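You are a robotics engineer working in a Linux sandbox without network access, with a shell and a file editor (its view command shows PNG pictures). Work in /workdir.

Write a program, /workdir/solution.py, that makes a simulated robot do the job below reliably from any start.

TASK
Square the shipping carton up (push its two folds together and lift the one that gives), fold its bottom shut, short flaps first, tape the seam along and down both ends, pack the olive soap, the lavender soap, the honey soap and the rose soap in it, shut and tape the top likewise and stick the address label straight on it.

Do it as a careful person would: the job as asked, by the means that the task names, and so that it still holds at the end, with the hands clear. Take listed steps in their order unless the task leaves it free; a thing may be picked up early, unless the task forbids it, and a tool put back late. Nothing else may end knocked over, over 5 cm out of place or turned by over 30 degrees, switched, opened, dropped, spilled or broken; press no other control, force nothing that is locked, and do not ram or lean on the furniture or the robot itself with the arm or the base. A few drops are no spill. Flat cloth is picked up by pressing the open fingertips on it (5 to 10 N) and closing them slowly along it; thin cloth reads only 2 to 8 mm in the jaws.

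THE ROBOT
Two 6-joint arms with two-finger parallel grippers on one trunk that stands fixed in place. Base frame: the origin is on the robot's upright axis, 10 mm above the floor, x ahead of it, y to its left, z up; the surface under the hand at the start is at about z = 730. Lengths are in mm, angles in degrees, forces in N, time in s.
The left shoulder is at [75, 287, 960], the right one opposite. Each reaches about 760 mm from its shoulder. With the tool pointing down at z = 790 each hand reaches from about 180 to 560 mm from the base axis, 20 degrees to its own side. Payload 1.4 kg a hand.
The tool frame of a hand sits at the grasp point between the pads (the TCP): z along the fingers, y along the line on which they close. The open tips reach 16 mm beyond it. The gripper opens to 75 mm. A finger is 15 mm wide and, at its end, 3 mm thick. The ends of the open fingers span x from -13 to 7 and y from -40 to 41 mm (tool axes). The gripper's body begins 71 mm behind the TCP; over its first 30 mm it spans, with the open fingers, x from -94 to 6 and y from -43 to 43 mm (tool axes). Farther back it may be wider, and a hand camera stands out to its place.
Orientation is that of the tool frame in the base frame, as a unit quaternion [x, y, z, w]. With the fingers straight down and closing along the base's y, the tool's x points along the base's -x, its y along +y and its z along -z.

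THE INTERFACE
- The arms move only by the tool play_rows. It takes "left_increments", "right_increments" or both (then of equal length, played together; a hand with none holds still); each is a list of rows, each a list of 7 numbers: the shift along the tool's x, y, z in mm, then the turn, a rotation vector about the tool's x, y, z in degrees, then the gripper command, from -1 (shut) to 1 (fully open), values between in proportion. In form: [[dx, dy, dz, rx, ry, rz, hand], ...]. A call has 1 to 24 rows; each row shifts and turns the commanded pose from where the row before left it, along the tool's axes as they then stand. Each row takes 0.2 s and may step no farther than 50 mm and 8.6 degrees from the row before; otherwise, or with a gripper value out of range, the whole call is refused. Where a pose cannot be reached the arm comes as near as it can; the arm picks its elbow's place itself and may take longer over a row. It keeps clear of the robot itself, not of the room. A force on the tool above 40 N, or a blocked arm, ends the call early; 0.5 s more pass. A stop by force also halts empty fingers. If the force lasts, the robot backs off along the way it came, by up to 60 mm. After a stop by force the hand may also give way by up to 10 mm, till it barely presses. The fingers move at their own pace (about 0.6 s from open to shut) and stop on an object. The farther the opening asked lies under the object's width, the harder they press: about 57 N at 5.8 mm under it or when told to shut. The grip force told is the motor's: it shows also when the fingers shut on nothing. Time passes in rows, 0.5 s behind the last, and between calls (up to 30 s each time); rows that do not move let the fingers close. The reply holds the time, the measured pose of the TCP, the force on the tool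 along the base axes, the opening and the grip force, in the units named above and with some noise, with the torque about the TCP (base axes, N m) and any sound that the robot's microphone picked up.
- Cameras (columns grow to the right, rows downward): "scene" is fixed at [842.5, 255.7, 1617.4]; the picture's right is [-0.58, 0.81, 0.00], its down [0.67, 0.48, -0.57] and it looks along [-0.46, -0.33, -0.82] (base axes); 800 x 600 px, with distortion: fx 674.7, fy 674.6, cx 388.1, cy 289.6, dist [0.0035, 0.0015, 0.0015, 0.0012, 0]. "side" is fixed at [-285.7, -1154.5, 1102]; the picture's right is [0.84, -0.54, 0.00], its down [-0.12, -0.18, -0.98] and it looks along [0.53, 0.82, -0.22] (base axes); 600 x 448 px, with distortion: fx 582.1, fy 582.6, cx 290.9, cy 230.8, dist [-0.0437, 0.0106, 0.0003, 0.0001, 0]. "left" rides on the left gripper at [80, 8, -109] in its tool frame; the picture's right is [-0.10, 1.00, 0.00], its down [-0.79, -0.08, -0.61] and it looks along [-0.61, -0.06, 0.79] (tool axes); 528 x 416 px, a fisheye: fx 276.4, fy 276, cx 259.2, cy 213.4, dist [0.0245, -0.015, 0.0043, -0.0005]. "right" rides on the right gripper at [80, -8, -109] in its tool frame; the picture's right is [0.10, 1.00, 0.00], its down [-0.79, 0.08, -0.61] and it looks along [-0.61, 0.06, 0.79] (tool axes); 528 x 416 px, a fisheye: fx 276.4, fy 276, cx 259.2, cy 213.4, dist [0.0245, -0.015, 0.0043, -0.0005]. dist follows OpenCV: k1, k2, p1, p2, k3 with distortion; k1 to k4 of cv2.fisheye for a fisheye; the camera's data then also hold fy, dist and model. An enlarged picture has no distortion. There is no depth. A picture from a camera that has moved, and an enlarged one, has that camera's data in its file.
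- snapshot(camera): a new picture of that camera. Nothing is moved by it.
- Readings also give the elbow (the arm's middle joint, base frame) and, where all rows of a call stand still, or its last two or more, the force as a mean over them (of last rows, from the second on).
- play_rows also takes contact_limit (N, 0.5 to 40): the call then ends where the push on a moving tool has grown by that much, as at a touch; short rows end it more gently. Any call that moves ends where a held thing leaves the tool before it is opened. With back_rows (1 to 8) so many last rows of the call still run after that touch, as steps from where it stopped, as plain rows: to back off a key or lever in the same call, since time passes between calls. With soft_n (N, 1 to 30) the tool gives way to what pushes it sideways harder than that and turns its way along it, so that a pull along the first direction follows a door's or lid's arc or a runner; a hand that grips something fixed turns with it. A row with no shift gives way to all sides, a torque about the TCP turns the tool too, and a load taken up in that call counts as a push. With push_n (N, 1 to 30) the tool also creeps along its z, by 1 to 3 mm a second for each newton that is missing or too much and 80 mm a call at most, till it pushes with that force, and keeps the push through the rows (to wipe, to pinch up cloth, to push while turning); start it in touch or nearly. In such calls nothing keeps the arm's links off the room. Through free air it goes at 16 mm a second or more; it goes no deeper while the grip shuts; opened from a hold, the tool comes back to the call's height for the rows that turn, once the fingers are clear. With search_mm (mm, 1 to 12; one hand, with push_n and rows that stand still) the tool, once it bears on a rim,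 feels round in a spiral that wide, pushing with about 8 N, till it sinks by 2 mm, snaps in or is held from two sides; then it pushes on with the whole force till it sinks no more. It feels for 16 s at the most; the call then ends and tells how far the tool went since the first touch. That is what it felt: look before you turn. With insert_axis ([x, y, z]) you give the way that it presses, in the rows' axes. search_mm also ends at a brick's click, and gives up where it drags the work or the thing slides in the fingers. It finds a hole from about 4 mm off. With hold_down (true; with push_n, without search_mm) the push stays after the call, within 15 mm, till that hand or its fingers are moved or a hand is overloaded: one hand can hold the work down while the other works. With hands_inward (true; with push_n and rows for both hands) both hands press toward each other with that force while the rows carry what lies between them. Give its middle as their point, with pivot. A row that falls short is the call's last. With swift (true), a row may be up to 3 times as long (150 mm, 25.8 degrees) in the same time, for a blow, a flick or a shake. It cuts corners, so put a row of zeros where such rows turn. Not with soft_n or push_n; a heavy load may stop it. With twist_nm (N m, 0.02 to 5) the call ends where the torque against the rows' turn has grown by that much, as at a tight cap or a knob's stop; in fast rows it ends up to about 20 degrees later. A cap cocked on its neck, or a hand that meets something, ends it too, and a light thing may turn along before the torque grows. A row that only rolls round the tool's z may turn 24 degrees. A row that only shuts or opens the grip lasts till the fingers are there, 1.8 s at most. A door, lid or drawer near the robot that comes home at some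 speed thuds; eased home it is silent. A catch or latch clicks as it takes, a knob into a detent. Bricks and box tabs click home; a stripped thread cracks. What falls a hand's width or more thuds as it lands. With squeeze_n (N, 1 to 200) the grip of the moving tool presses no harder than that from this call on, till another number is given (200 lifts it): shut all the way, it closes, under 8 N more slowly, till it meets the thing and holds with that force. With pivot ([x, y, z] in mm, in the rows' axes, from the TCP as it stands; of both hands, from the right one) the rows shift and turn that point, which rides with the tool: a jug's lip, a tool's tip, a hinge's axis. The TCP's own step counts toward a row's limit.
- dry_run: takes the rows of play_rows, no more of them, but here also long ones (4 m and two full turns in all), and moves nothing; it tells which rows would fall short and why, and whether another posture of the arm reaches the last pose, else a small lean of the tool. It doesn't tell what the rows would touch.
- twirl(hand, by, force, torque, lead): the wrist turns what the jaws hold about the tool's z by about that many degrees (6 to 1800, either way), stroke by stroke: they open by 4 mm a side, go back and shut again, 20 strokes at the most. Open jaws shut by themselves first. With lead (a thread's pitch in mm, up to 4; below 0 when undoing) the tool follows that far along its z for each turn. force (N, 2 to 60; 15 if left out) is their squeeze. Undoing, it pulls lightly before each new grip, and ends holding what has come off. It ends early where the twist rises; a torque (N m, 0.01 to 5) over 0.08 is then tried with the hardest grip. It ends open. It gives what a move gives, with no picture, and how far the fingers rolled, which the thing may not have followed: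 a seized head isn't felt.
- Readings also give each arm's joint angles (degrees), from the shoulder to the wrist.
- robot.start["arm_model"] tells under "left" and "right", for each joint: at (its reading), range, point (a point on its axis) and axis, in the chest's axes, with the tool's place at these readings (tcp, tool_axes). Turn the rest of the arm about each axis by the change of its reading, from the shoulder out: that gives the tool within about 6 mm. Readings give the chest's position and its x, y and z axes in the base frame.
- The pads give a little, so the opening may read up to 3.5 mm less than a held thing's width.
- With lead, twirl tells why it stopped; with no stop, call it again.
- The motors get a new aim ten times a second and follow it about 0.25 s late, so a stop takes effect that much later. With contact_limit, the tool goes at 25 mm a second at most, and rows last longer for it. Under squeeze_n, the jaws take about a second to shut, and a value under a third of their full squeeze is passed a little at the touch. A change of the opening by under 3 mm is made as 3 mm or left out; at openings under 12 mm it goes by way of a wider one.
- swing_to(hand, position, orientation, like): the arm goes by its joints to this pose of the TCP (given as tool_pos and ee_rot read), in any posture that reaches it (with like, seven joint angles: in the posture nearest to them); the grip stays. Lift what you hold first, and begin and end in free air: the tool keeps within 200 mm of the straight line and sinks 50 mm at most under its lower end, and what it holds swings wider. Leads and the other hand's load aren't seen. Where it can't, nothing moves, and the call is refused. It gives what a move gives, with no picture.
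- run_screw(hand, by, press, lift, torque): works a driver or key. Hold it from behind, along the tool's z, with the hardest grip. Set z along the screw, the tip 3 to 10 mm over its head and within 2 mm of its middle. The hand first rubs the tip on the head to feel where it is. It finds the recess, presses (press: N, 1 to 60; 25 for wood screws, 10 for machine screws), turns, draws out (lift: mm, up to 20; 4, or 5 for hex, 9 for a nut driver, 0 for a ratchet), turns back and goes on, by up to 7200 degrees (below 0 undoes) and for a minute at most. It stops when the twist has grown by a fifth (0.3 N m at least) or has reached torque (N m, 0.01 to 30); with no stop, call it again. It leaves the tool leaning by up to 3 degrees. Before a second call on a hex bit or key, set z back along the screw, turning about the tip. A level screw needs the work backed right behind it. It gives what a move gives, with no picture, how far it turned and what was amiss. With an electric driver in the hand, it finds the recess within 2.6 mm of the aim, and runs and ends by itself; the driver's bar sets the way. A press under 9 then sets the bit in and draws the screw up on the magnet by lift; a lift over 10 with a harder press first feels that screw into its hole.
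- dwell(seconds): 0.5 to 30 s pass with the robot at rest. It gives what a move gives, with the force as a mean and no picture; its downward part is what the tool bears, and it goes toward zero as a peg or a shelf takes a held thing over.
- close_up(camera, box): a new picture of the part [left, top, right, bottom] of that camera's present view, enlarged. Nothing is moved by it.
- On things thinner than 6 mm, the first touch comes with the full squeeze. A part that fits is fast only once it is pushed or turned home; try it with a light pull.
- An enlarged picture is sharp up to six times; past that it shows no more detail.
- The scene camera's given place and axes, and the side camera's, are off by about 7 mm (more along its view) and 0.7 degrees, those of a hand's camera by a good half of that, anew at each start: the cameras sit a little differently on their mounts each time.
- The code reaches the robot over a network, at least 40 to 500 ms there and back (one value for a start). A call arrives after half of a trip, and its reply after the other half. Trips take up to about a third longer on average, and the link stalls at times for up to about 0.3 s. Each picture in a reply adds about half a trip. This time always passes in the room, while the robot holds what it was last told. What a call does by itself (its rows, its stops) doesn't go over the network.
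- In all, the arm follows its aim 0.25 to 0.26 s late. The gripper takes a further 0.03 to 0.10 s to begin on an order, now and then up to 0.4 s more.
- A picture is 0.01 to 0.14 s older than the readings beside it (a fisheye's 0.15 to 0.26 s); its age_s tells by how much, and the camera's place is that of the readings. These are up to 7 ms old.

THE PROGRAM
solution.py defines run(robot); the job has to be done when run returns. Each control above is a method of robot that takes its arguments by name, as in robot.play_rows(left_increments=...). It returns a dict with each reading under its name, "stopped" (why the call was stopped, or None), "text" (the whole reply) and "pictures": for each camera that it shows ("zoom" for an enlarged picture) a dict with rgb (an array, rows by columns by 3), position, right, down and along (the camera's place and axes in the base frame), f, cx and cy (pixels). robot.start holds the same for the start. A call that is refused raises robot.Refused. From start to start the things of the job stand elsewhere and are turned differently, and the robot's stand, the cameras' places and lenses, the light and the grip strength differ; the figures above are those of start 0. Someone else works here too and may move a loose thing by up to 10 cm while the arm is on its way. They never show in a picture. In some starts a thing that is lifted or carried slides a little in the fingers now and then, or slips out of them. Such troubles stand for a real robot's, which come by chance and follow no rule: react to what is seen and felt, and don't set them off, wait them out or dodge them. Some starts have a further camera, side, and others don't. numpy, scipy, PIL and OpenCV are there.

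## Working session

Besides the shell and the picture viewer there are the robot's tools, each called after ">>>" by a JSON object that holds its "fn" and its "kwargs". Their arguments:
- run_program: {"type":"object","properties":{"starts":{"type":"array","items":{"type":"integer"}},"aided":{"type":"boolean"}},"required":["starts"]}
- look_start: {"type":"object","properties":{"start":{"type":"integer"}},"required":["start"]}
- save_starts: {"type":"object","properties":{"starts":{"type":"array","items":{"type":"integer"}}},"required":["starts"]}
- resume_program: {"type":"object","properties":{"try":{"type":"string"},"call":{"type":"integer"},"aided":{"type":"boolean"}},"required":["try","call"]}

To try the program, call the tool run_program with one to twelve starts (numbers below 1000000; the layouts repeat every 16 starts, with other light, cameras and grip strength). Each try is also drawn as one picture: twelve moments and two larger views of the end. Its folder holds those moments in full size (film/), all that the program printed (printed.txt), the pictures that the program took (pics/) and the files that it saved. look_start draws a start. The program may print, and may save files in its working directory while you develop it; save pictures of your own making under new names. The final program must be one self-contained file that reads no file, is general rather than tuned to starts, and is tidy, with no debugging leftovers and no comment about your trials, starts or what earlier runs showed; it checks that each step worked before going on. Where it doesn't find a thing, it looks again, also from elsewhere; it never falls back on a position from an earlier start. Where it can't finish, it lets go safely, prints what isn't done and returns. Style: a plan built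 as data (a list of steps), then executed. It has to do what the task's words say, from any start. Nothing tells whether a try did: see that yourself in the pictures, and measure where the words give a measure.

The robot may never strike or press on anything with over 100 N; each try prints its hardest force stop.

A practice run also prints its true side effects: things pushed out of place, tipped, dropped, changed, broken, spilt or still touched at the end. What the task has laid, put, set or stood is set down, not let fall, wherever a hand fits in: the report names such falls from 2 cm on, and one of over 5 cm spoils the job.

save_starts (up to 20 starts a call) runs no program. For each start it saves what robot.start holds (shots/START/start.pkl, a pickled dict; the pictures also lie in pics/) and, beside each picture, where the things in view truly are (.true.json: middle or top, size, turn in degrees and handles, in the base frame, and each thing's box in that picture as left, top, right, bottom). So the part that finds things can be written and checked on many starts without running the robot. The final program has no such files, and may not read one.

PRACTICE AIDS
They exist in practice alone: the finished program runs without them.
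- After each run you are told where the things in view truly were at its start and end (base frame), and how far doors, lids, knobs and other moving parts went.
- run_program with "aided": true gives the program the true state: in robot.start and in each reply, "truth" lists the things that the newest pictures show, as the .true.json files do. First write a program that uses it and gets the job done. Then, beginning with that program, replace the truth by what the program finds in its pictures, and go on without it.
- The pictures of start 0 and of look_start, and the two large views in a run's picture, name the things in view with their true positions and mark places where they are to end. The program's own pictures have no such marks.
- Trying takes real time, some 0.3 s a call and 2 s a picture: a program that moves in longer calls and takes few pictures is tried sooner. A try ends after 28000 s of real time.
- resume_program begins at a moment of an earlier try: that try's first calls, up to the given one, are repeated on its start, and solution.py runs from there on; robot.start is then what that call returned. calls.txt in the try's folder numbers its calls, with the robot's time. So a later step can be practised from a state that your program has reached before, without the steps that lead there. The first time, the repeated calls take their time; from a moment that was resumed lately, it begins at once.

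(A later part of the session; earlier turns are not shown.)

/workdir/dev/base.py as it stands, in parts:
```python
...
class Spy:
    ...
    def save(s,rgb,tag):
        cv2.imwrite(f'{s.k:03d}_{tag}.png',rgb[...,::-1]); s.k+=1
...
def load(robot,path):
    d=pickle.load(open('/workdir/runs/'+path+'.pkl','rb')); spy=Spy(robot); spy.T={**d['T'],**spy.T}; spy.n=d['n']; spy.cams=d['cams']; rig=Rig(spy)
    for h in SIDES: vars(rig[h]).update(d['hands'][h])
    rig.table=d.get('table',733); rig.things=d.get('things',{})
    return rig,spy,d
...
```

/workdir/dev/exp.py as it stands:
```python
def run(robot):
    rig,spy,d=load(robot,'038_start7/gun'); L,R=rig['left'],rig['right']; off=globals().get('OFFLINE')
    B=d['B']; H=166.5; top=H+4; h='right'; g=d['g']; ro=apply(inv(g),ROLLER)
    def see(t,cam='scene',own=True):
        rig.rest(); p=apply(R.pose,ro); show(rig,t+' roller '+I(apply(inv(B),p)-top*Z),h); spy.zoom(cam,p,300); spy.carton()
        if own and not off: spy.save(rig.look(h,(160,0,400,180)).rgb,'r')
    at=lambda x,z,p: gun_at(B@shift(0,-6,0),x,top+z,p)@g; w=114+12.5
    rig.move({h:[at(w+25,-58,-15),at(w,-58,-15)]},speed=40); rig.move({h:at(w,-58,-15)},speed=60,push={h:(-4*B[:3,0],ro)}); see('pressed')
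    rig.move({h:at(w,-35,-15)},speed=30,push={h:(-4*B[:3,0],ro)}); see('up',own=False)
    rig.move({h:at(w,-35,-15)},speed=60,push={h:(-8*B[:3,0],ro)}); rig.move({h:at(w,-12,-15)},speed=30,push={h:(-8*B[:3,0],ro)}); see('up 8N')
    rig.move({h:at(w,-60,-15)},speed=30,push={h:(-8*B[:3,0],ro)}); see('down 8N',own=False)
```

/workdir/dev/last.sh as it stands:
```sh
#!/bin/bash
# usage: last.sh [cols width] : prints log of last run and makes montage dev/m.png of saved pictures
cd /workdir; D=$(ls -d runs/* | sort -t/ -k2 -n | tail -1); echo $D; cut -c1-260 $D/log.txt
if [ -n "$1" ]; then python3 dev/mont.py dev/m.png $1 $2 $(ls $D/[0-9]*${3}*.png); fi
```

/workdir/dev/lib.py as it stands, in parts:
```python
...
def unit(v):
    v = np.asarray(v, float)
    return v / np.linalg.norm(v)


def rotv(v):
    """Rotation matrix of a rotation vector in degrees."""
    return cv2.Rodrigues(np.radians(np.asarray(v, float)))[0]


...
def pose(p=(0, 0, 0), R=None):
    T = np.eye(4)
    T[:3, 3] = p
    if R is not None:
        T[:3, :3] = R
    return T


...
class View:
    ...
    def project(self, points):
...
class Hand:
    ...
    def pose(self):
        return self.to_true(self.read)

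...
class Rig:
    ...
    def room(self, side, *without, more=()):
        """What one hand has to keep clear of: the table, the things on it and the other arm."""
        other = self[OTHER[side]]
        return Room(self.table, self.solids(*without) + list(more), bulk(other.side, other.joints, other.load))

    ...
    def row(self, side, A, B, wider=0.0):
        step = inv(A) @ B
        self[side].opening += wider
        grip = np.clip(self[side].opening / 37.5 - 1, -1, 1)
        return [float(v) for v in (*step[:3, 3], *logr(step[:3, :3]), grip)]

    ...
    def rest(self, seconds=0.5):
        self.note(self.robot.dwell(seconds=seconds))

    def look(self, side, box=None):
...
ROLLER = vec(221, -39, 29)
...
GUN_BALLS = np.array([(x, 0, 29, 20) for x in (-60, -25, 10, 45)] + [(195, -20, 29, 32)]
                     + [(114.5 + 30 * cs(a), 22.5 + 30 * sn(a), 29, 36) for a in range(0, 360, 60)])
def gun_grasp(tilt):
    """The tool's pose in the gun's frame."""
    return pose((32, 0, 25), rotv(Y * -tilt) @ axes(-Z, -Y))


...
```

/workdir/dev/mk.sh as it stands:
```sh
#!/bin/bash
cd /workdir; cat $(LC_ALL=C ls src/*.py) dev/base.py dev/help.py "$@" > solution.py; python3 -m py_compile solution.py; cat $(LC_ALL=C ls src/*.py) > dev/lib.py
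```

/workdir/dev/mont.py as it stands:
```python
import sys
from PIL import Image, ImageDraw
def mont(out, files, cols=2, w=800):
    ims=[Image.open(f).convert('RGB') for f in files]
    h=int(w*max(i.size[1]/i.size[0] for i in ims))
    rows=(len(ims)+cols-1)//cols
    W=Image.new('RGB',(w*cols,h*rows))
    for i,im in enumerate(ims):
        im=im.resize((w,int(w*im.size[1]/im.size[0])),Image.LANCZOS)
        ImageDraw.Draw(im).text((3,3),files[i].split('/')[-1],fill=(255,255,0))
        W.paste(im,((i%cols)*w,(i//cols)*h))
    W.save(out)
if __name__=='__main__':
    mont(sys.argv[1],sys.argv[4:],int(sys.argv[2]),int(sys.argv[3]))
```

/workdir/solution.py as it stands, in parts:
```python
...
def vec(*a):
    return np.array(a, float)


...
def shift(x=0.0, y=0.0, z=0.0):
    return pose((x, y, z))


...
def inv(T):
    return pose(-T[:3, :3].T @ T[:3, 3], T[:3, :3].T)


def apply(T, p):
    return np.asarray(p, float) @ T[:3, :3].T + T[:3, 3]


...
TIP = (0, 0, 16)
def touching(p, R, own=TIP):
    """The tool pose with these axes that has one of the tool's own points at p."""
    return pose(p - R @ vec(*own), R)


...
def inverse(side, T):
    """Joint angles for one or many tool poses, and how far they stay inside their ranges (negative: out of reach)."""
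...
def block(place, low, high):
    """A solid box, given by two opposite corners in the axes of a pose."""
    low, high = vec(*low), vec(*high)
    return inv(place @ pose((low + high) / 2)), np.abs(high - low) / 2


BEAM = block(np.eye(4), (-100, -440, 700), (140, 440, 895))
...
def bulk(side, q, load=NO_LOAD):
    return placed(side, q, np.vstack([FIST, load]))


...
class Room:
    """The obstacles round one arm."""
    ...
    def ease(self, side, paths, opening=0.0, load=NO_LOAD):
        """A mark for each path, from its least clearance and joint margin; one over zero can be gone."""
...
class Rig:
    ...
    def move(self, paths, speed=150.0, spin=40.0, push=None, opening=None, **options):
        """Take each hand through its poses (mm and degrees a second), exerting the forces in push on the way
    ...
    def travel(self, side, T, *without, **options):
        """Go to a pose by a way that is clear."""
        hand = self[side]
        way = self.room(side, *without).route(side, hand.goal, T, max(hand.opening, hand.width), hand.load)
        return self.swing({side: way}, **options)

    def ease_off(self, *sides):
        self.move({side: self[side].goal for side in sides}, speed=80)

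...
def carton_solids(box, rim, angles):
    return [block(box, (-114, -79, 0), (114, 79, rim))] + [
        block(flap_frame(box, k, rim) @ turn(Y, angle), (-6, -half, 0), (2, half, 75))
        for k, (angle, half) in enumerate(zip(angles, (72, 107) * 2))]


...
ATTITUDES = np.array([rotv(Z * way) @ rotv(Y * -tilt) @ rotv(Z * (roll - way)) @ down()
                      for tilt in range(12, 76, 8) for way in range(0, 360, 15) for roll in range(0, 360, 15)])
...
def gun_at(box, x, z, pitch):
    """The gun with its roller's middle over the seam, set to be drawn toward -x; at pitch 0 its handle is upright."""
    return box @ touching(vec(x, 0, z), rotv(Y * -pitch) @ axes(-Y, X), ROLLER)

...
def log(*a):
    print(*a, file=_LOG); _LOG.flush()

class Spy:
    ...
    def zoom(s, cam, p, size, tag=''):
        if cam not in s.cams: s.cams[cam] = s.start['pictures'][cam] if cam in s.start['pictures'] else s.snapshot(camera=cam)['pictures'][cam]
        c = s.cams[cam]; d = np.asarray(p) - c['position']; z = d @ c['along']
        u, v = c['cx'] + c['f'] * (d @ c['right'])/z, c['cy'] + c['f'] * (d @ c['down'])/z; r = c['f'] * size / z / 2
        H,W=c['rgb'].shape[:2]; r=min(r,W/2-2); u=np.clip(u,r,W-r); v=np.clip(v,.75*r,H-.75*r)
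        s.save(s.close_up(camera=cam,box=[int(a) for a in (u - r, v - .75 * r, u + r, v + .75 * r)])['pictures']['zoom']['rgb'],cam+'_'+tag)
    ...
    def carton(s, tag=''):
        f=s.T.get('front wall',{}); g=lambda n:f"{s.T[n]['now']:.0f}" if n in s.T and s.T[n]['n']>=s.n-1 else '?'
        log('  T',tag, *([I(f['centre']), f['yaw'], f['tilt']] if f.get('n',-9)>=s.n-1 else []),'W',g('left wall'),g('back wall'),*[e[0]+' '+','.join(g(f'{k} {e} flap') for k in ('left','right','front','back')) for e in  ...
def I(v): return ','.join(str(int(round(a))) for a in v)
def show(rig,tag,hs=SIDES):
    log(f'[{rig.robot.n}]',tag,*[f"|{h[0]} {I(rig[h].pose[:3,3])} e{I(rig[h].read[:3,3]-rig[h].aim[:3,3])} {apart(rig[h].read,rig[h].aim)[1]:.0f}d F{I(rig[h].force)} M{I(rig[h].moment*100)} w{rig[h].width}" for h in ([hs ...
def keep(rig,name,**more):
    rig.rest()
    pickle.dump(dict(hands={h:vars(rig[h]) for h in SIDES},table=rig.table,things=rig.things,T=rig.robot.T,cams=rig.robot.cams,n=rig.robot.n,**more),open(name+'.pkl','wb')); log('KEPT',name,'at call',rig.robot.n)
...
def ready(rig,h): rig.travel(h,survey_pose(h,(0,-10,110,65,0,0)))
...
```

View /workdir/dev/m.png

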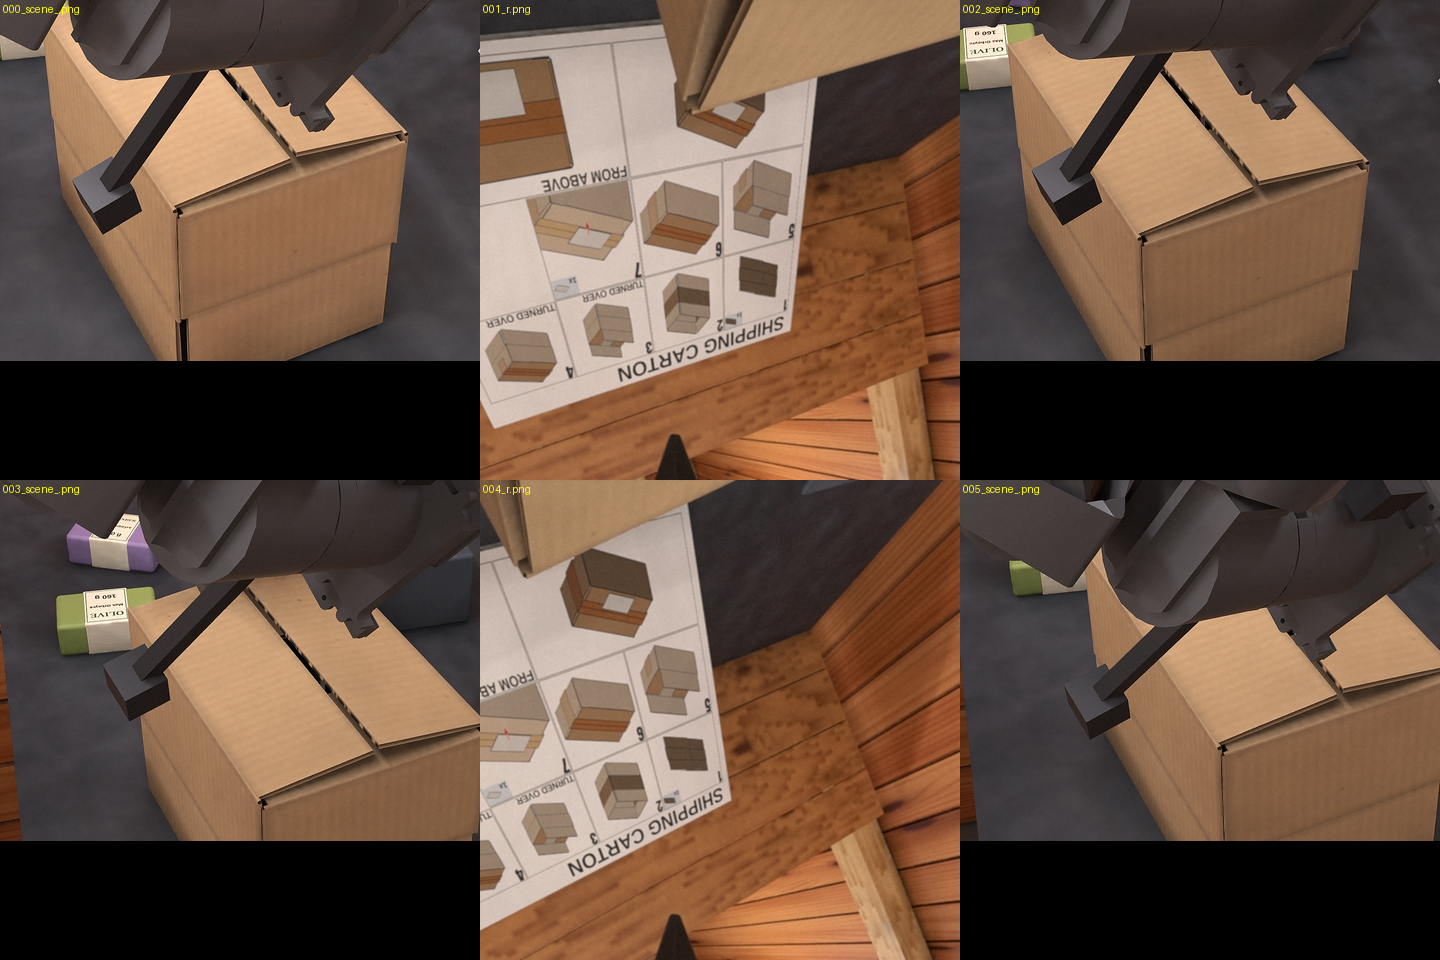

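```bash
cd /workdir && sed -n '285,304p' runs/038_start7/calls.txt | cut -c1-110; echo; head -5 runs/039_start7/calls.txt | cut -c1-140; sed -n '285,304p' runs/039_start7/calls.txt | cut -c1-110; cat runs/039_start7/printed.txt | tail -5; python3 -c "
import cv2; im=cv2.imread('runs/039_start7/film.png'); print(im.shape); cv2.imwrite('dev/m.png',cv2.resize(im,None,fx=.7,fy=.7,interpolation=cv2.INTER_AREA))"
```

```text
285 438.5 s close_up
286 438.9 s close_up
287 440.4 s dwell
288 442.6 s play_rows
289 446.4 s play_rows
290 448.2 s play_rows
291 449.8 s play_rows
292 452.5 s play_rows
293 453.9 s play_rows
294 455.2 s play_rows
295 458.3 s play_rows
296 460.0 s play_rows
297 460.3 s close_up
298 466.1 s play_rows
299 467.3 s play_rows
300 468.6 s dwell
301 468.8 s close_up
302 470.2 s dwell
303 472.0 s play_rows
304 473.4 s play_rows

1 0.2 s snapshot
2 0.6 s snapshot
3 3.2 s play_rows
4 4.5 s dwell
5 4.7 s snapshot
285 438.5 s close_up
286 438.9 s close_up
287 440.4 s dwell
288 442.6 s play_rows
289 446.4 s play_rows
290 448.2 s play_rows
291 449.8 s play_rows
292 452.5 s play_rows
293 453.9 s play_rows
294 455.2 s play_rows
295 458.3 s play_rows
296 460.0 s play_rows
297 460.3 s close_up
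298 466.1 s play_rows
299 467.9 s play_rows
300 469.2 s dwell
301 469.5 s close_up
302 470.9 s dwell
303 474.1 s play_rows
304 475.5 s play_rows
(1000, 1280, 3)
```

View /workdir/dev/m.png

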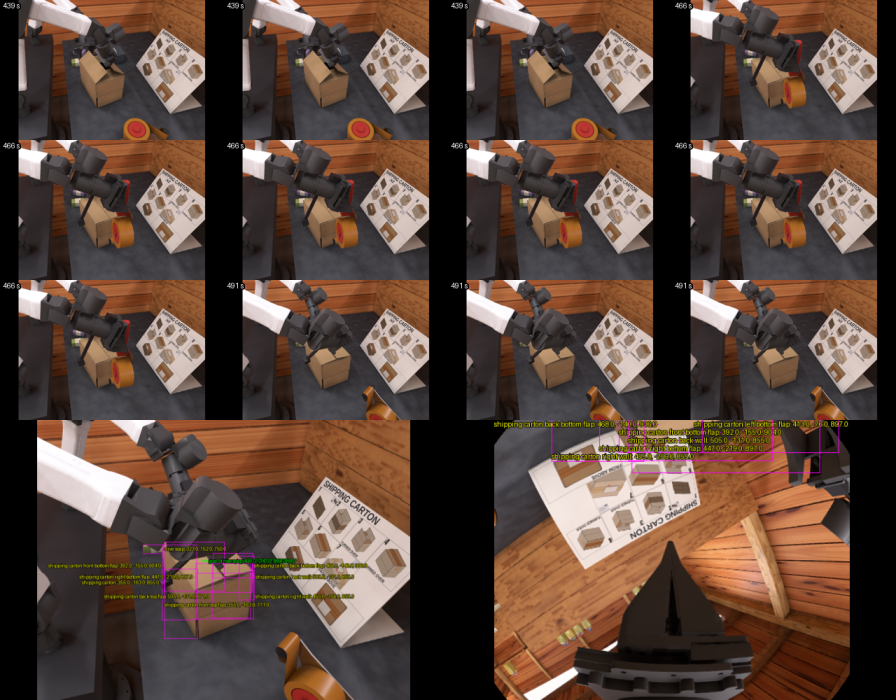

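```bash
cd /workdir
python3 - <<'E'
s=open('runs/038_start7/solution.py').read(); s=s[s.index('def run(robot)'):s.index("    rig.travel(h,P[0]); see('before')")]
e=open('dev/exp.py').read(); e=e[e.index("    def see("):]
open('dev/exp.py','w').write(s+"    rig.travel(h,P[0]); keep(rig,'gun',g=g,B=B)\n"+e)
E
dev/mk.sh dev/exp.py; ls runs/039_start7/film
```

```text
00_439s.png
01_439s.png
02_439s.png
03_466s.png
04_466s.png
05_466s.png
06_466s.png
07_466s.png
08_466s.png
09_491s.png
10_491s.png
11_491s.png
```

>>> {"fn": "resume_program", "kwargs": {"try": "037_start7", "call": 287, "aided": true}}

```text
start 7: the program ran to its end; ended at 488 s after 29 calls; force stops 0; side effects: so carton back bottom is still touched; so carton front bottom is still touched; so gun is still touched; picture: runs/040_start7/film.png
truly, at the start (base frame, mm): shipping carton middle [412.0, -76.0, 735.0], turned -89.0 degrees; olive soap middle [323.0, 152.0, 750.0], turned 177.0 degrees; shipping carton inside top [372.0, -76.0, 812.0], turned -89.0 degrees; lavender soap middle [348.0, 287.0, 750.0], turned -26.0 degrees; honey soap middle [444.0, 115.0, 750.0], turned -3.0 degrees; rose soap middle [493.0, 283.0, 750.0], turned -161.0 degrees; address label middle [551.0, 151.0, 808.0], turned -89.0 degrees; shipping carton left bottom flap middle [331.0, -42.0, 742.0], turned to 0.0 degrees (shut 90.0, open 0.0); shipping carton front bottom flap middle [328.0, -77.0, 735.0], turned to 0.0 degrees (shut 90.0, open 0.0); shipping carton left wall middle [411.0, -41.0, 742.0], turned to 2.0 degrees (shut 90.0, open 0.0); shipping carton back bottom flap middle [330.0, -227.0, 744.0], turned to 0.0 degrees (shut 90.0, open 0.0); shipping carton left top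 flap middle [491.0, -39.0, 742.0], turned to 0.0 degrees (shut 90.0, open 0.0); label feeder middle [589.0, 152.0, 771.0], turned -89.0 degrees; shipping carton back wall middle [414.0, -226.0, 744.0], turned to 178.0 degrees (shut 90.0, open 0.0); shipping carton front top flap middle [496.0, -74.0, 735.0], turned to 0.0 degrees (shut 90.0, open 0.0); shipping carton right bottom flap middle [335.0, -262.0, 738.0], turned to -0.0 degrees (shut 90.0, open 0.0)
truly, at the end (base frame, mm): shipping carton middle [347.0, -147.0, 860.0], turned -77.0 degrees; olive soap middle [323.0, 152.0, 750.0], turned 177.0 degrees; shipping carton inside top [421.0, -128.0, 899.0], turned -77.0 degrees; lavender soap middle [348.0, 287.0, 750.0], turned -26.0 degrees; honey soap middle [444.0, 115.0, 750.0], turned -3.0 degrees; address label middle [551.0, 151.0, 808.0], turned -89.0 degrees; shipping carton left bottom flap middle [404.0, -57.0, 898.0], turned to 90.0 degrees (shut 90.0, open 0.0); shipping carton left wall middle [396.0, -22.0, 854.0], turned to 89.3 degrees (shut 90.0, open 0.0); red tape gun middle [475.0, -336.0, 966.0], turned 99.0 degrees; shipping carton back bottom flap middle [459.0, -120.0, 905.0], turned to 90.3 degrees (shut 90.0, open 0.0); shipping carton front bottom flap middle [384.0, -136.0, 905.0], turned to 90.3 degrees (shut 90.0, open 0.0); shipping carton back wall middle [497.0, -113.0, 860.0], turned to 90.7 degrees (shut 90.0, open 0.0); shipping carton left top flap middle [397.0, -26.0, 775.0], turned to 1.2 degrees (shut 90.0, open 0.0); shipping carton right bottom flap middle [439.0, -200.0, 905.0], turned to 90.0 degrees (shut 90.0, open 0.0); shipping carton right wall middle [448.0, -239.0, 865.0], turned to 89.3 degrees (shut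 90.0, open 0.0); shipping carton back top flap middle [497.0, -117.0, 776.0], turned to 0.3 degrees (shut 90.0, open 0.0)
truly, parts that move: shipping carton left bottom flap turns from 90 (shut) to 0 (open) degrees: 0 at the start, 0 to 90 on the way, 90 at the end; shipping carton front bottom flap turns from 90 (shut) to 0 (open) degrees: 0 at the start, 0 to 90.3 on the way, 90.3 at the end; shipping carton left wall turns from 90 (shut) to 0 (open) degrees: 2 at the start, 2 to 89.3 on the way, 89.3 at the end; shipping carton back bottom flap turns from 90 (shut) to 0 (open) degrees: 0 at the start, 0 to 90.3 on the way, 90.3 at the end; shipping carton left top flap turns from 90 (shut) to 0 (open) degrees: 0 at the start, 0 to 1.2 on the way, 1.2 at the end; shipping carton back wall turns from 90 (shut) to 0 (open) degrees: 178 at the start, 90.7 to 178 on the way, 90.7 at the end; shipping carton front top flap turns from 90 (shut) to 0 (open) degrees: 0 at the start, 0 to 1.2 on the way, 1.2 at the end; shipping carton right bottom flap turns from 90 (shut) to 0 (open) degrees: -0 at the start, -0 to 90 on the way, 90 at the end
```

```bash
cd /workdir && dev/last.sh 3 480
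```

```text
runs/040_start7
[296] hold -89,-4,158 |l 397,-41,903 e44,-54,38 19d F3,-2,31 M-21,-4,7 w63.4
  T  348,-153,855 -77.0 90 W 89 91 b 90,90,90,90 t 1,?,?,0
[53.3 51.1 61.3 62.9 59.8 18.8 15.5 31.3]
KEPT gun at call 300
[303] pressed roller 122,-2,-52 |r 467,-339,1024 e6,-21,-6 9d F2,-4,-4 M-78,-30,-5 w22.0
  T  348,-153,855 -77.0 90 W 89 91 b 90,90,90,90 t 1,?,?,0
  [306] heard: rip
[307] up roller 120,-6,-31 |r 465,-339,1045 e5,-21,-8 9d F1,-5,-6 M-81,-24,-9 w22.0
  T  348,-153,855 -77.0 90 W 89 91 b 90,90,90,90 t 1,?,?,0
  [309] heard: rip
  [310] heard: rip
[311] up 8N roller 108,-12,-11 |r 461,-334,1062 e19,-39,-10 18d F2,-8,-6 M-151,-38,-16 w22.0
  T  347,-147,860 -77.0 90 W 89 91 b 90,90,90,90 t 1,?,?,0
  [314] heard: rip
[315] down 8N roller 110,-10,-52 |r 463,-335,1020 e20,-40,-2 18d F2,-8,-2 M-145,-38,-17 w22.0
  T  347,-147,860 -77.0 90 W 89 91 b 90,90,90,90 t 1,?,?,?
```

View /workdir/dev/m.png

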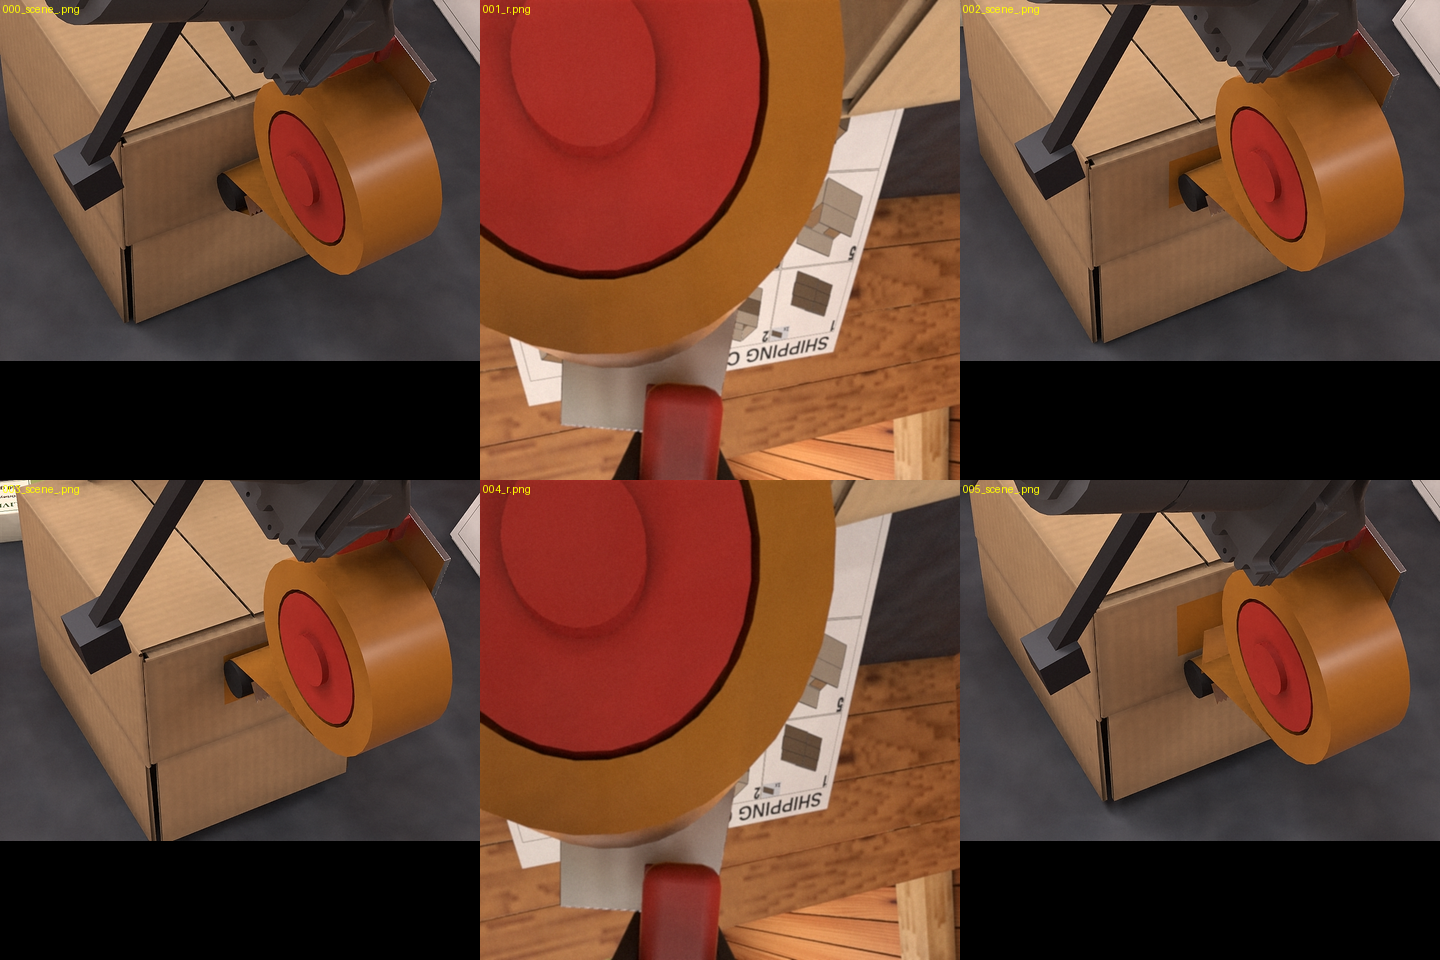

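```bash
cd /workdir
python3 - <<'E'
s=open('runs/038_start7/solution.py').read(); s=s[s.index('def run(robot)'):s.index("    at=lambda x,z,p")]
open('dev/exp.py','w').write(s+'''    at=lambda x,z,p: gun_at(B@shift(0,-4,0),x,top+z,p)@g; w=114+12.5; ex=B[:3,0]
    rig.travel(h,at(w+25,-55,-15)); rig.move({h:at(w,-55,-15)},speed=40); rig.move({h:[at(w,-55,-15),at(w,-12,-15)]},speed=40,push={h:(-4*ex,ro)})
    rig.move({h:[at(w-3,-10,-15),at(w-5,4,-10),at(110,10,0)]},speed=60)
    rig.move({h:[at(104,12.5,5),at(10,12.5,15)]},speed=50,push={h:(-6*Z,ro)}); rig.ease_off('left'); rig.move({'left':shift(0,60,80)@L.goal}); ready(rig,'left'); see('along'); 
    rig.move({h:[at(-40,12.5,35),at(-100,12.5,55)]},speed=50,push={h:(-6*Z,ro)}); see('end'); rig.things['carton']=carton_solids(B,H,[90]*4); keep(rig,'end',g=g,B=B)
    E=[at(-114,13,56),at(-w,0,58),at(-w,-55,58),at(-w,-70,30)]
    Q=np.array([[B@touching(vec(x,y,top+up),A) for up in (40,0)] for A in ATTITUDES[:2400:3] for x,y in ((-50,-45),(-10,-45),(-40,40))])
    m=np.min([Room(733,[BEAM,block(B,(-114,-79,0),(114,79,H-25))],bulk(h,inverse(h,e)[0],R.load)).ease('left',Q) for e in E],0); Q=Q[(m-10*Q[:,0,2,2]).argmax()]; log(m.max(),(m>10).sum(),I(apply(inv(B)@Q[1],TIP)),Q[1][:3,2])
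    L.opening=0; rig.travel('left',Q[0]); rig.move({'left':Q[1]},speed=50); rig.move({'left':Q[1]},speed=60,push={'left':(-12*Z,TIP)}); show(rig,'brace','left')
    def see2(t): see(t); spy.zoom('side',apply(R.pose,ro),350)
    rig.move({h:E[:2]},speed=50); rig.move({h:at(-w,-10,58)},speed=50);  rig.move({h:[at(-w,-10,58),E[2]]},speed=30,push={h:(4*ex,ro)}); see2('down')
    rig.move({h:[at(-w,-68,50),E[3]]},speed=50,push={h:(3*ex,ro)}); see2('cut')
    rig.move({h:at(-w-70,-50,30)},speed=60); see2('off')
''')
E
dev/mk.sh dev/exp.py && python3 dev/fake.py 037_start7/held 2>&1 | cut -c1-200 | grep -v '^\['
```

```text
KEPT end at call 310
-0.13463798272878336 0 -50,-45,170 [ 0.2 -0.1 -1. ]
robot s 65
```

```bash
cd /workdir && cat > dev/t1.py <<'E'
import sys,time; sys.path.insert(0,'dev')
from u import *
w=126.5
for H in (166.5,91):
 top=H+4
 for (x,y,yaw) in ((420,-135,-77),(420,-60,-77),(420,-60,-60),(450,-100,-90),(420,20,-77)):
  B=pose((x,y,738),rotv(Z*yaw)); row=[]
  for tilt in (10,30):
    g=gun_grasp(tilt); load=np.c_[apply(inv(g),GUN_BALLS[:,:3]),GUN_BALLS[:,3]]
    at=lambda x,z,p: gun_at(B,x,top+z,p)@g
    E=[at(-114,13,56),at(-w,-55,58),at(-w,-70,30)]; mg=inverse('right',np.array(E+[at(w,-55,-15),at(110,12,0)]))[1].min()
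    Q=np.array([[B@touching(vec(px,py,top),A)] for A in ATTITUDES[::5] for px in (-80,-40,0,50) for py in (-60,0,60)])
    m=np.min([Room(738,[BEAM,block(B,(-114,-79,0),(114,79,H-25))],bulk('right',inverse('right',e)[0],load)).ease('left',Q) for e in E],0); T=inv(B)@Q[m.argmax(),0]
    row.append(f'g{tilt} mg {mg:.0f} best {m.max():.0f} n{(m>10).sum()} at {apply(T,TIP)[:2].round()} z {T[:3,2]}')
  print(H,x,y,yaw,*row,sep=' | ')
E
python3 dev/t1.py
```

```text
166.5 | 420 | -135 | -77 | g10 mg 20 best -0 n0 at [ 0. 60.] z [ 0.6  0.2 -0.8] | g30 mg -4 best -0 n0 at [ 0. 60.] z [ 0.6  0.2 -0.8]
166.5 | 420 | -60 | -77 | g10 mg 18 best -0 n0 at [0. 0.] z [ 0.   0.9 -0.5] | g30 mg -41 best -0 n0 at [0. 0.] z [ 0.   0.9 -0.5]
166.5 | 420 | -60 | -60 | g10 mg 28 best 12 n1 at [-80.  60.] z [ 0.8 -0.5 -0.4] | g30 mg 15 best -0 n0 at [-80.  60.] z [ 0.6 -0.3 -0.7]
166.5 | 450 | -100 | -90 | g10 mg 5 best -0 n0 at [ 50. -60.] z [-0.2  0.9 -0.4] | g30 mg -64 best -0 n0 at [ 50. -60.] z [-0.2  0.9 -0.4]
166.5 | 420 | 20 | -77 | g10 mg -15 best -0 n0 at [50.  0.] z [ 0.3 -0.1 -0.9] | g30 mg -81 best -0 n0 at [50.  0.] z [ 0.3 -0.1 -0.9]
91 | 420 | -135 | -77 | g10 mg 20 best 0 n0 at [-80.  60.] z [ 0.9 -0.2 -0.4] | g30 mg 10 best -0 n0 at [ 0. 60.] z [ 0.6  0.2 -0.8]
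91 | 420 | -60 | -77 | g10 mg 18 best 7 n0 at [-40. -60.] z [ 0.1  0.1 -1. ] | g30 mg -31 best -0 n0 at [0. 0.] z [ 0.   0.9 -0.5]
91 | 420 | -60 | -60 | g10 mg 28 best 12 n5 at [-80.  60.] z [ 0.7 -0.4 -0.5] | g30 mg 18 best -0 n0 at [-0. 60.] z [ 0.2 -0.3 -0.9]
91 | 450 | -100 | -90 | g10 mg 10 best 7 n0 at [-40. -60.] z [ 0.2  0.3 -0.9] | g30 mg -56 best -0 n0 at [-0.  0.] z [-0.2  0.7 -0.7]
91 | 420 | 20 | -77 | g10 mg -11 best -0 n0 at [0. 0.] z [-0.2  0.1 -1. ] | g30 mg -73 best -0 n0 at [0. 0.] z [-0.2  0.1 -1. ]
```

```bash
cd /workdir && python3 - <<'E'
s=open('dev/exp.py').read(); a=s.index("    Q=np.array([[B@touching(vec(x,y,top+up)"); b=s.index("    def see2")
s=s[:a]+'''    def see2(t):
        rig.rest(); p=apply(R.pose,ro); show(rig,t+' roller '+I(apply(inv(B),p)-top*Z),h)
        if not off:
            v=rig.look('left'); u=np.clip(v.project(p+Z*20),(100,75),(427,340)); spy.save(rig.look('left',(*(u-(100,75)),*(u+(100,75)))).rgb,'l'); spy.carton()
    Q=np.array([[pose(p,A)] for p in ((430,290,1000),(400,330,980),(460,260,960)) for A in ATTITUDES[::2]]); C=Q[:,0]@L.mount; dd=apply(B,(-125,0,top-20))-C[:,:3,3]; dd/=np.linalg.norm(dd,axis=1)[:,None]
    want=C[:,:3,:3]@unit((0,-.3,1)); m=rig.room('left').ease('left',Q); i=np.where(m>15,(want*dd).sum(1),-1).argmax(); log((want*dd).sum(1)[i],I(C[i,:3,3])); L.opening=75; rig.travel('left',Q[i,0]); see2('end')
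    rig.move({h:at(-104,12.5,55)},speed=80); rig.move({h:E[:2]},speed=50); rig.move({h:at(-w,-15,58)},speed=50); see2('round')
    rig.move({h:at(-w+12,-50,58)},speed=30); see2('down')
    rig.move({h:at(-w+12,-70,45)},speed=30); see2('45')
    rig.move({h:at(-w+5,-70,30)},speed=50); see2('30')
    rig.move({h:at(-w-50,-70,15)},speed=60); see2('off')
'''
s=s.replace("gun_grasp(25)","gun_grasp(20)")
open('dev/exp.py','w').write(s)
E
dev/mk.sh dev/exp.py && python3 dev/fake.py 037_start7/held 2>&1 | cut -c1-200 | grep -v '^\['
```

```text
KEPT end at call 310
0.9822364045673309 423,426,1008
robot s 63
```

>>> {"fn": "resume_program", "kwargs": {"try": "037_start7", "call": 287, "aided": true}}

```text
start 7: the program ran to its end; ended at 526 s after 52 calls; force stops 0; side effects: so gun is still touched; picture: runs/041_start7/film.png
truly, at the start (base frame, mm): shipping carton middle [412.0, -76.0, 735.0], turned -89.0 degrees; olive soap middle [323.0, 152.0, 750.0], turned 177.0 degrees; shipping carton inside top [372.0, -76.0, 812.0], turned -89.0 degrees; lavender soap middle [348.0, 287.0, 750.0], turned -26.0 degrees; honey soap middle [444.0, 115.0, 750.0], turned -3.0 degrees; rose soap middle [493.0, 283.0, 750.0], turned -161.0 degrees; address label middle [551.0, 151.0, 808.0], turned -89.0 degrees; shipping carton left bottom flap middle [331.0, -42.0, 742.0], turned to 0.0 degrees (shut 90.0, open 0.0); shipping carton front bottom flap middle [328.0, -77.0, 735.0], turned to 0.0 degrees (shut 90.0, open 0.0); shipping carton left wall middle [411.0, -41.0, 742.0], turned to 2.0 degrees (shut 90.0, open 0.0); shipping carton back bottom flap middle [330.0, -227.0, 744.0], turned to 0.0 degrees (shut 90.0, open 0.0); shipping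 carton left top flap middle [491.0, -39.0, 742.0], turned to 0.0 degrees (shut 90.0, open 0.0); label feeder middle [589.0, 152.0, 771.0], turned -89.0 degrees; shipping carton back wall middle [414.0, -226.0, 744.0], turned to 178.0 degrees (shut 90.0, open 0.0); shipping carton front top flap middle [496.0, -74.0, 735.0], turned to 0.0 degrees (shut 90.0, open 0.0); shipping carton right bottom flap middle [335.0, -262.0, 738.0], turned to -0.0 degrees (shut 90.0, open 0.0)
truly, at the end (base frame, mm): shipping carton middle [351.0, -165.0, 855.0], turned -76.0 degrees; olive soap middle [323.0, 152.0, 750.0], turned 177.0 degrees; shipping carton inside top [426.0, -146.0, 894.0], turned -76.0 degrees; lavender soap middle [348.0, 287.0, 750.0], turned -26.0 degrees; honey soap middle [444.0, 115.0, 750.0], turned -3.0 degrees; rose soap middle [493.0, 283.0, 750.0], turned -161.0 degrees; address label middle [551.0, 151.0, 808.0], turned -89.0 degrees; red tape gun middle [386.0, 32.0, 986.0], turned -64.0 degrees; shipping carton left bottom flap middle [408.0, -76.0, 897.0], turned to 90.0 degrees (shut 90.0, open 0.0); shipping carton left wall middle [399.0, -39.0, 855.0], turned to 89.3 degrees (shut 90.0, open 0.0); shipping carton back bottom flap middle [464.0, -138.0, 900.0], turned to 90.3 degrees (shut 90.0, open 0.0); shipping carton front bottom flap middle [388.0, -156.0, 900.0], turned to 90.3 degrees (shut 90.0, open 0.0); shipping carton left top flap middle [399.0, -39.0, 775.0], turned to 1.2 degrees (shut 90.0, open 0.0); shipping carton back wall middle [501.0, -129.0, 855.0], turned to 90.7 degrees (shut 90.0, open 0.0); shipping carton right bottom flap middle [445.0, -218.0, 897.0], turned to 90.0 degrees (shut 90.0, open 0.0); label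 feeder middle [589.0, 152.0, 771.0], turned -89.0 degrees
truly, parts that move: shipping carton left bottom flap turns from 90 (shut) to 0 (open) degrees: 0 at the start, 0 to 90 on the way, 90 at the end; shipping carton front bottom flap turns from 90 (shut) to 0 (open) degrees: 0 at the start, 0 to 90.3 on the way, 90.3 at the end; shipping carton left wall turns from 90 (shut) to 0 (open) degrees: 2 at the start, 2 to 89.3 on the way, 89.3 at the end; shipping carton back bottom flap turns from 90 (shut) to 0 (open) degrees: 0 at the start, 0 to 90.3 on the way, 90.3 at the end; shipping carton left top flap turns from 90 (shut) to 0 (open) degrees: 0 at the start, 0 to 1.2 on the way, 1.2 at the end; shipping carton back wall turns from 90 (shut) to 0 (open) degrees: 178 at the start, 90.7 to 178 on the way, 90.7 at the end; shipping carton front top flap turns from 90 (shut) to 0 (open) degrees: 0 at the start, 0 to 1.2 on the way, 0.2 at the end; shipping carton right bottom flap turns from 90 (shut) to 0 (open) degrees: -0 at the start, -0 to 90 on the way, 90 at the end
```

```bash
cd /workdir && dev/last.sh 4 400
```

```text
runs/041_start7
[296] hold -89,-4,157 |l 396,-40,903 e44,-54,38 18d F-3,1,29 M-20,-41,16 w63.4
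  T  349,-153,855 -77.0 90 W 89 91 b 90,90,90,90 t 1,?,?,1
  [301] heard: rip
  [303] heard: rip, rip, rip
  [306] heard: rip
[307] along roller 18,-9,8 |r 419,-136,1103 e1,1,3 2d F1,0,4 M-12,10,1 w22.0
  T  349,-153,855 -77.0 90 W 89 91 b 90,90,90,90 t ?,?,?,1
  [309] heard: rip, rip, rip
[311] end roller -131,2,-16 |r 368,105,1042 e-3,4,-12 1d F0,-3,-4 M22,4,-3 w22.0
  T  349,-153,855 -77.0 90 W 89 91 b 90,90,90,90 t 1,?,?,?
KEPT end at call 313
0.9822364045673309 423,426,1008
[315] end roller -132,2,-17 |r 368,105,1042 e-3,4,-12 1d F-1,-3,-5 M19,6,-1 w22.0
  T  349,-153,855 -77.0 90 W 89 91 b 90,90,90,90 t 1,?,?,?
[321] round roller -121,-4,-11 |r 361,120,1023 e0,7,-12 3d F0,1,-3 M24,12,-3 w22.0
  T  349,-153,855 -77.0 90 W 89 91 b 90,90,90,90 t 1,?,?,?
[325] down roller -111,-6,-46 |r 363,110,989 e-1,7,-11 3d F0,0,-3 M32,3,0 w22.0
  T  350,-160,855 -76.0 90 W 89 91 b 90,?,90,90 t 1,?,0,?
[329] 45 roller -111,-4,-68 |r 372,78,995 e-2,6,-13 1d F1,3,-4 M25,3,-1 w22.0
  T  350,-161,855 -76.0 90 W 89 91 b 90,90,90,90 t 1,?,?,?
[333] 30 roller -121,1,-68 |r 381,43,1018 e-4,5,-13 1d F0,3,-4 M26,7,1 w22.0
  T  351,-165,855 -76.0 90 W 89 91 b 90,90,90,90 t 1,?,?,?
  [336] heard: snap
[337] off roller -181,5,-67 |r 381,50,1029 e-4,2,-14 2d F1,3,-4 M18,0,-2 w22.0
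  T  351,-165,855 -76.0 90 W 89 91 b 90,90,90,90 t 1,?,?,?
```

View /workdir/dev/m.png

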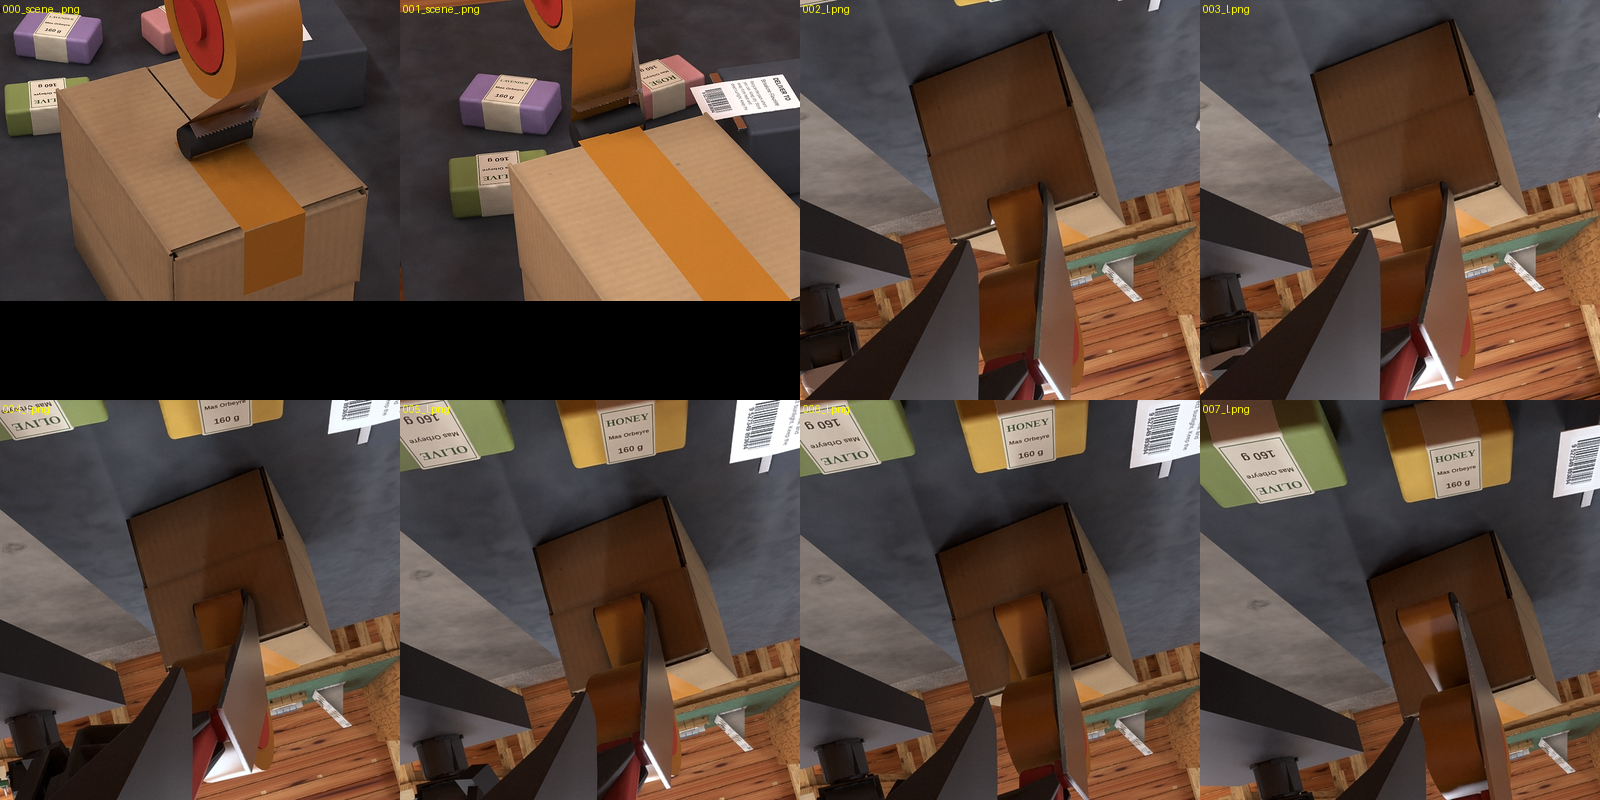

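```bash
cd /workdir
tail -1 runs/041_start7/calls.txt; cat > dev/exp.py <<'E'
def run(robot):
    rig,spy,d=load(robot,'041_start7/end'); L,R=rig['left'],rig['right']; off=globals().get('OFFLINE'); spy.n=339
    rig.rest(); L.aim=L.read; R.aim=R.read; L.pressing_at=R.pressing_at=None
    B=d['B']; H=166.5; top=H+4; h='right'; g=d['g']; ro=apply(inv(g),ROLLER)
    rig.move({h:[shift(0,0,110)@R.pose,shift(0,-300,110)@R.pose]})
    p=apply(B,(-110,0,top-20)); rig.rest()
    v=rig.look('left'); u=v.project(p); spy.save(rig.look('left',(*(u-(60,45)),*(u+(60,45)))).rgb,'l'); spy.zoom('scene',p,300)
E
dev/mk.sh dev/exp.py
```

```text
339 525.6 s close_up
```

>>> {"fn": "resume_program", "kwargs": {"try": "041_start7", "call": 339, "aided": true}}

```text
start 7: the program ran to its end; ended at 533 s after 6 calls; force stops 0; side effects: so gun is still touched; picture: runs/042_start7/film.png
truly, at the start (base frame, mm): shipping carton middle [412.0, -76.0, 735.0], turned -89.0 degrees; olive soap middle [323.0, 152.0, 750.0], turned 177.0 degrees; shipping carton inside top [372.0, -76.0, 812.0], turned -89.0 degrees; lavender soap middle [348.0, 287.0, 750.0], turned -26.0 degrees; honey soap middle [444.0, 115.0, 750.0], turned -3.0 degrees; rose soap middle [493.0, 283.0, 750.0], turned -161.0 degrees; address label middle [551.0, 151.0, 808.0], turned -89.0 degrees; shipping carton left bottom flap middle [331.0, -42.0, 742.0], turned to 0.0 degrees (shut 90.0, open 0.0); shipping carton front bottom flap middle [328.0, -77.0, 735.0], turned to 0.0 degrees (shut 90.0, open 0.0); shipping carton left wall middle [411.0, -41.0, 742.0], turned to 2.0 degrees (shut 90.0, open 0.0); shipping carton back bottom flap middle [330.0, -227.0, 744.0], turned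 to 0.0 degrees (shut 90.0, open 0.0); shipping carton left top flap middle [491.0, -39.0, 742.0], turned to 0.0 degrees (shut 90.0, open 0.0); label feeder middle [589.0, 152.0, 771.0], turned -89.0 degrees; shipping carton back wall middle [414.0, -226.0, 744.0], turned to 178.0 degrees (shut 90.0, open 0.0); shipping carton front top flap middle [496.0, -74.0, 735.0], turned to 0.0 degrees (shut 90.0, open 0.0); shipping carton right bottom flap middle [335.0, -262.0, 738.0], turned to -0.0 degrees (shut 90.0, open 0.0)
truly, at the end (base frame, mm): shipping carton middle [351.0, -167.0, 855.0], turned -77.0 degrees; olive soap middle [323.0, 152.0, 750.0], turned 177.0 degrees; shipping carton inside top [426.0, -150.0, 894.0], turned -77.0 degrees; lavender soap middle [348.0, 287.0, 750.0], turned -26.0 degrees; honey soap middle [444.0, 115.0, 750.0], turned -3.0 degrees; rose soap middle [493.0, 283.0, 750.0], turned -161.0 degrees; address label middle [551.0, 151.0, 808.0], turned -89.0 degrees; red tape gun middle [404.0, -271.0, 1113.0], turned -39.0 degrees; shipping carton right bottom flap middle [444.0, -222.0, 897.0], turned to 90.0 degrees (shut 90.0, open 0.0); shipping carton front bottom flap middle [388.0, -159.0, 900.0], turned to 90.3 degrees (shut 90.0, open 0.0); shipping carton back bottom flap middle [464.0, -142.0, 900.0], turned to 90.3 degrees (shut 90.0, open 0.0); shipping carton right wall middle [452.0, -259.0, 855.0], turned to 89.3 degrees (shut 90.0, open 0.0); shipping carton left bottom flap middle [409.0, -79.0, 897.0], turned to 90.0 degrees (shut 90.0, open 0.0); label feeder middle [589.0, 152.0, 771.0], turned -89.0 degrees; shipping carton back wall middle [501.0, -134.0, 855.0], turned to 90.7 degrees (shut 90.0, open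 0.0); shipping carton left wall middle [401.0, -42.0, 855.0], turned to 89.3 degrees (shut 90.0, open 0.0)
truly, parts that move: shipping carton left bottom flap turns from 90 (shut) to 0 (open) degrees: 0 at the start, 0 to 90 on the way, 90 at the end; shipping carton front bottom flap turns from 90 (shut) to 0 (open) degrees: 0 at the start, 0 to 90.3 on the way, 90.3 at the end; shipping carton left wall turns from 90 (shut) to 0 (open) degrees: 2 at the start, 2 to 89.3 on the way, 89.3 at the end; shipping carton back bottom flap turns from 90 (shut) to 0 (open) degrees: 0 at the start, 0 to 90.3 on the way, 90.3 at the end; shipping carton left top flap turns from 90 (shut) to 0 (open) degrees: 0 at the start, 0 to 1.2 on the way, 1.2 at the end; shipping carton back wall turns from 90 (shut) to 0 (open) degrees: 178 at the start, 90.7 to 178 on the way, 90.7 at the end; shipping carton front top flap turns from 90 (shut) to 0 (open) degrees: 0 at the start, 0 to 1.2 on the way, 0.5 at the end; shipping carton right bottom flap turns from 90 (shut) to 0 (open) degrees: -0 at the start, -0 to 90.1 on the way, 90 at the end
```

```bash
cd /workdir && dev/last.sh 2 520
```

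```text
runs/042_start7
```

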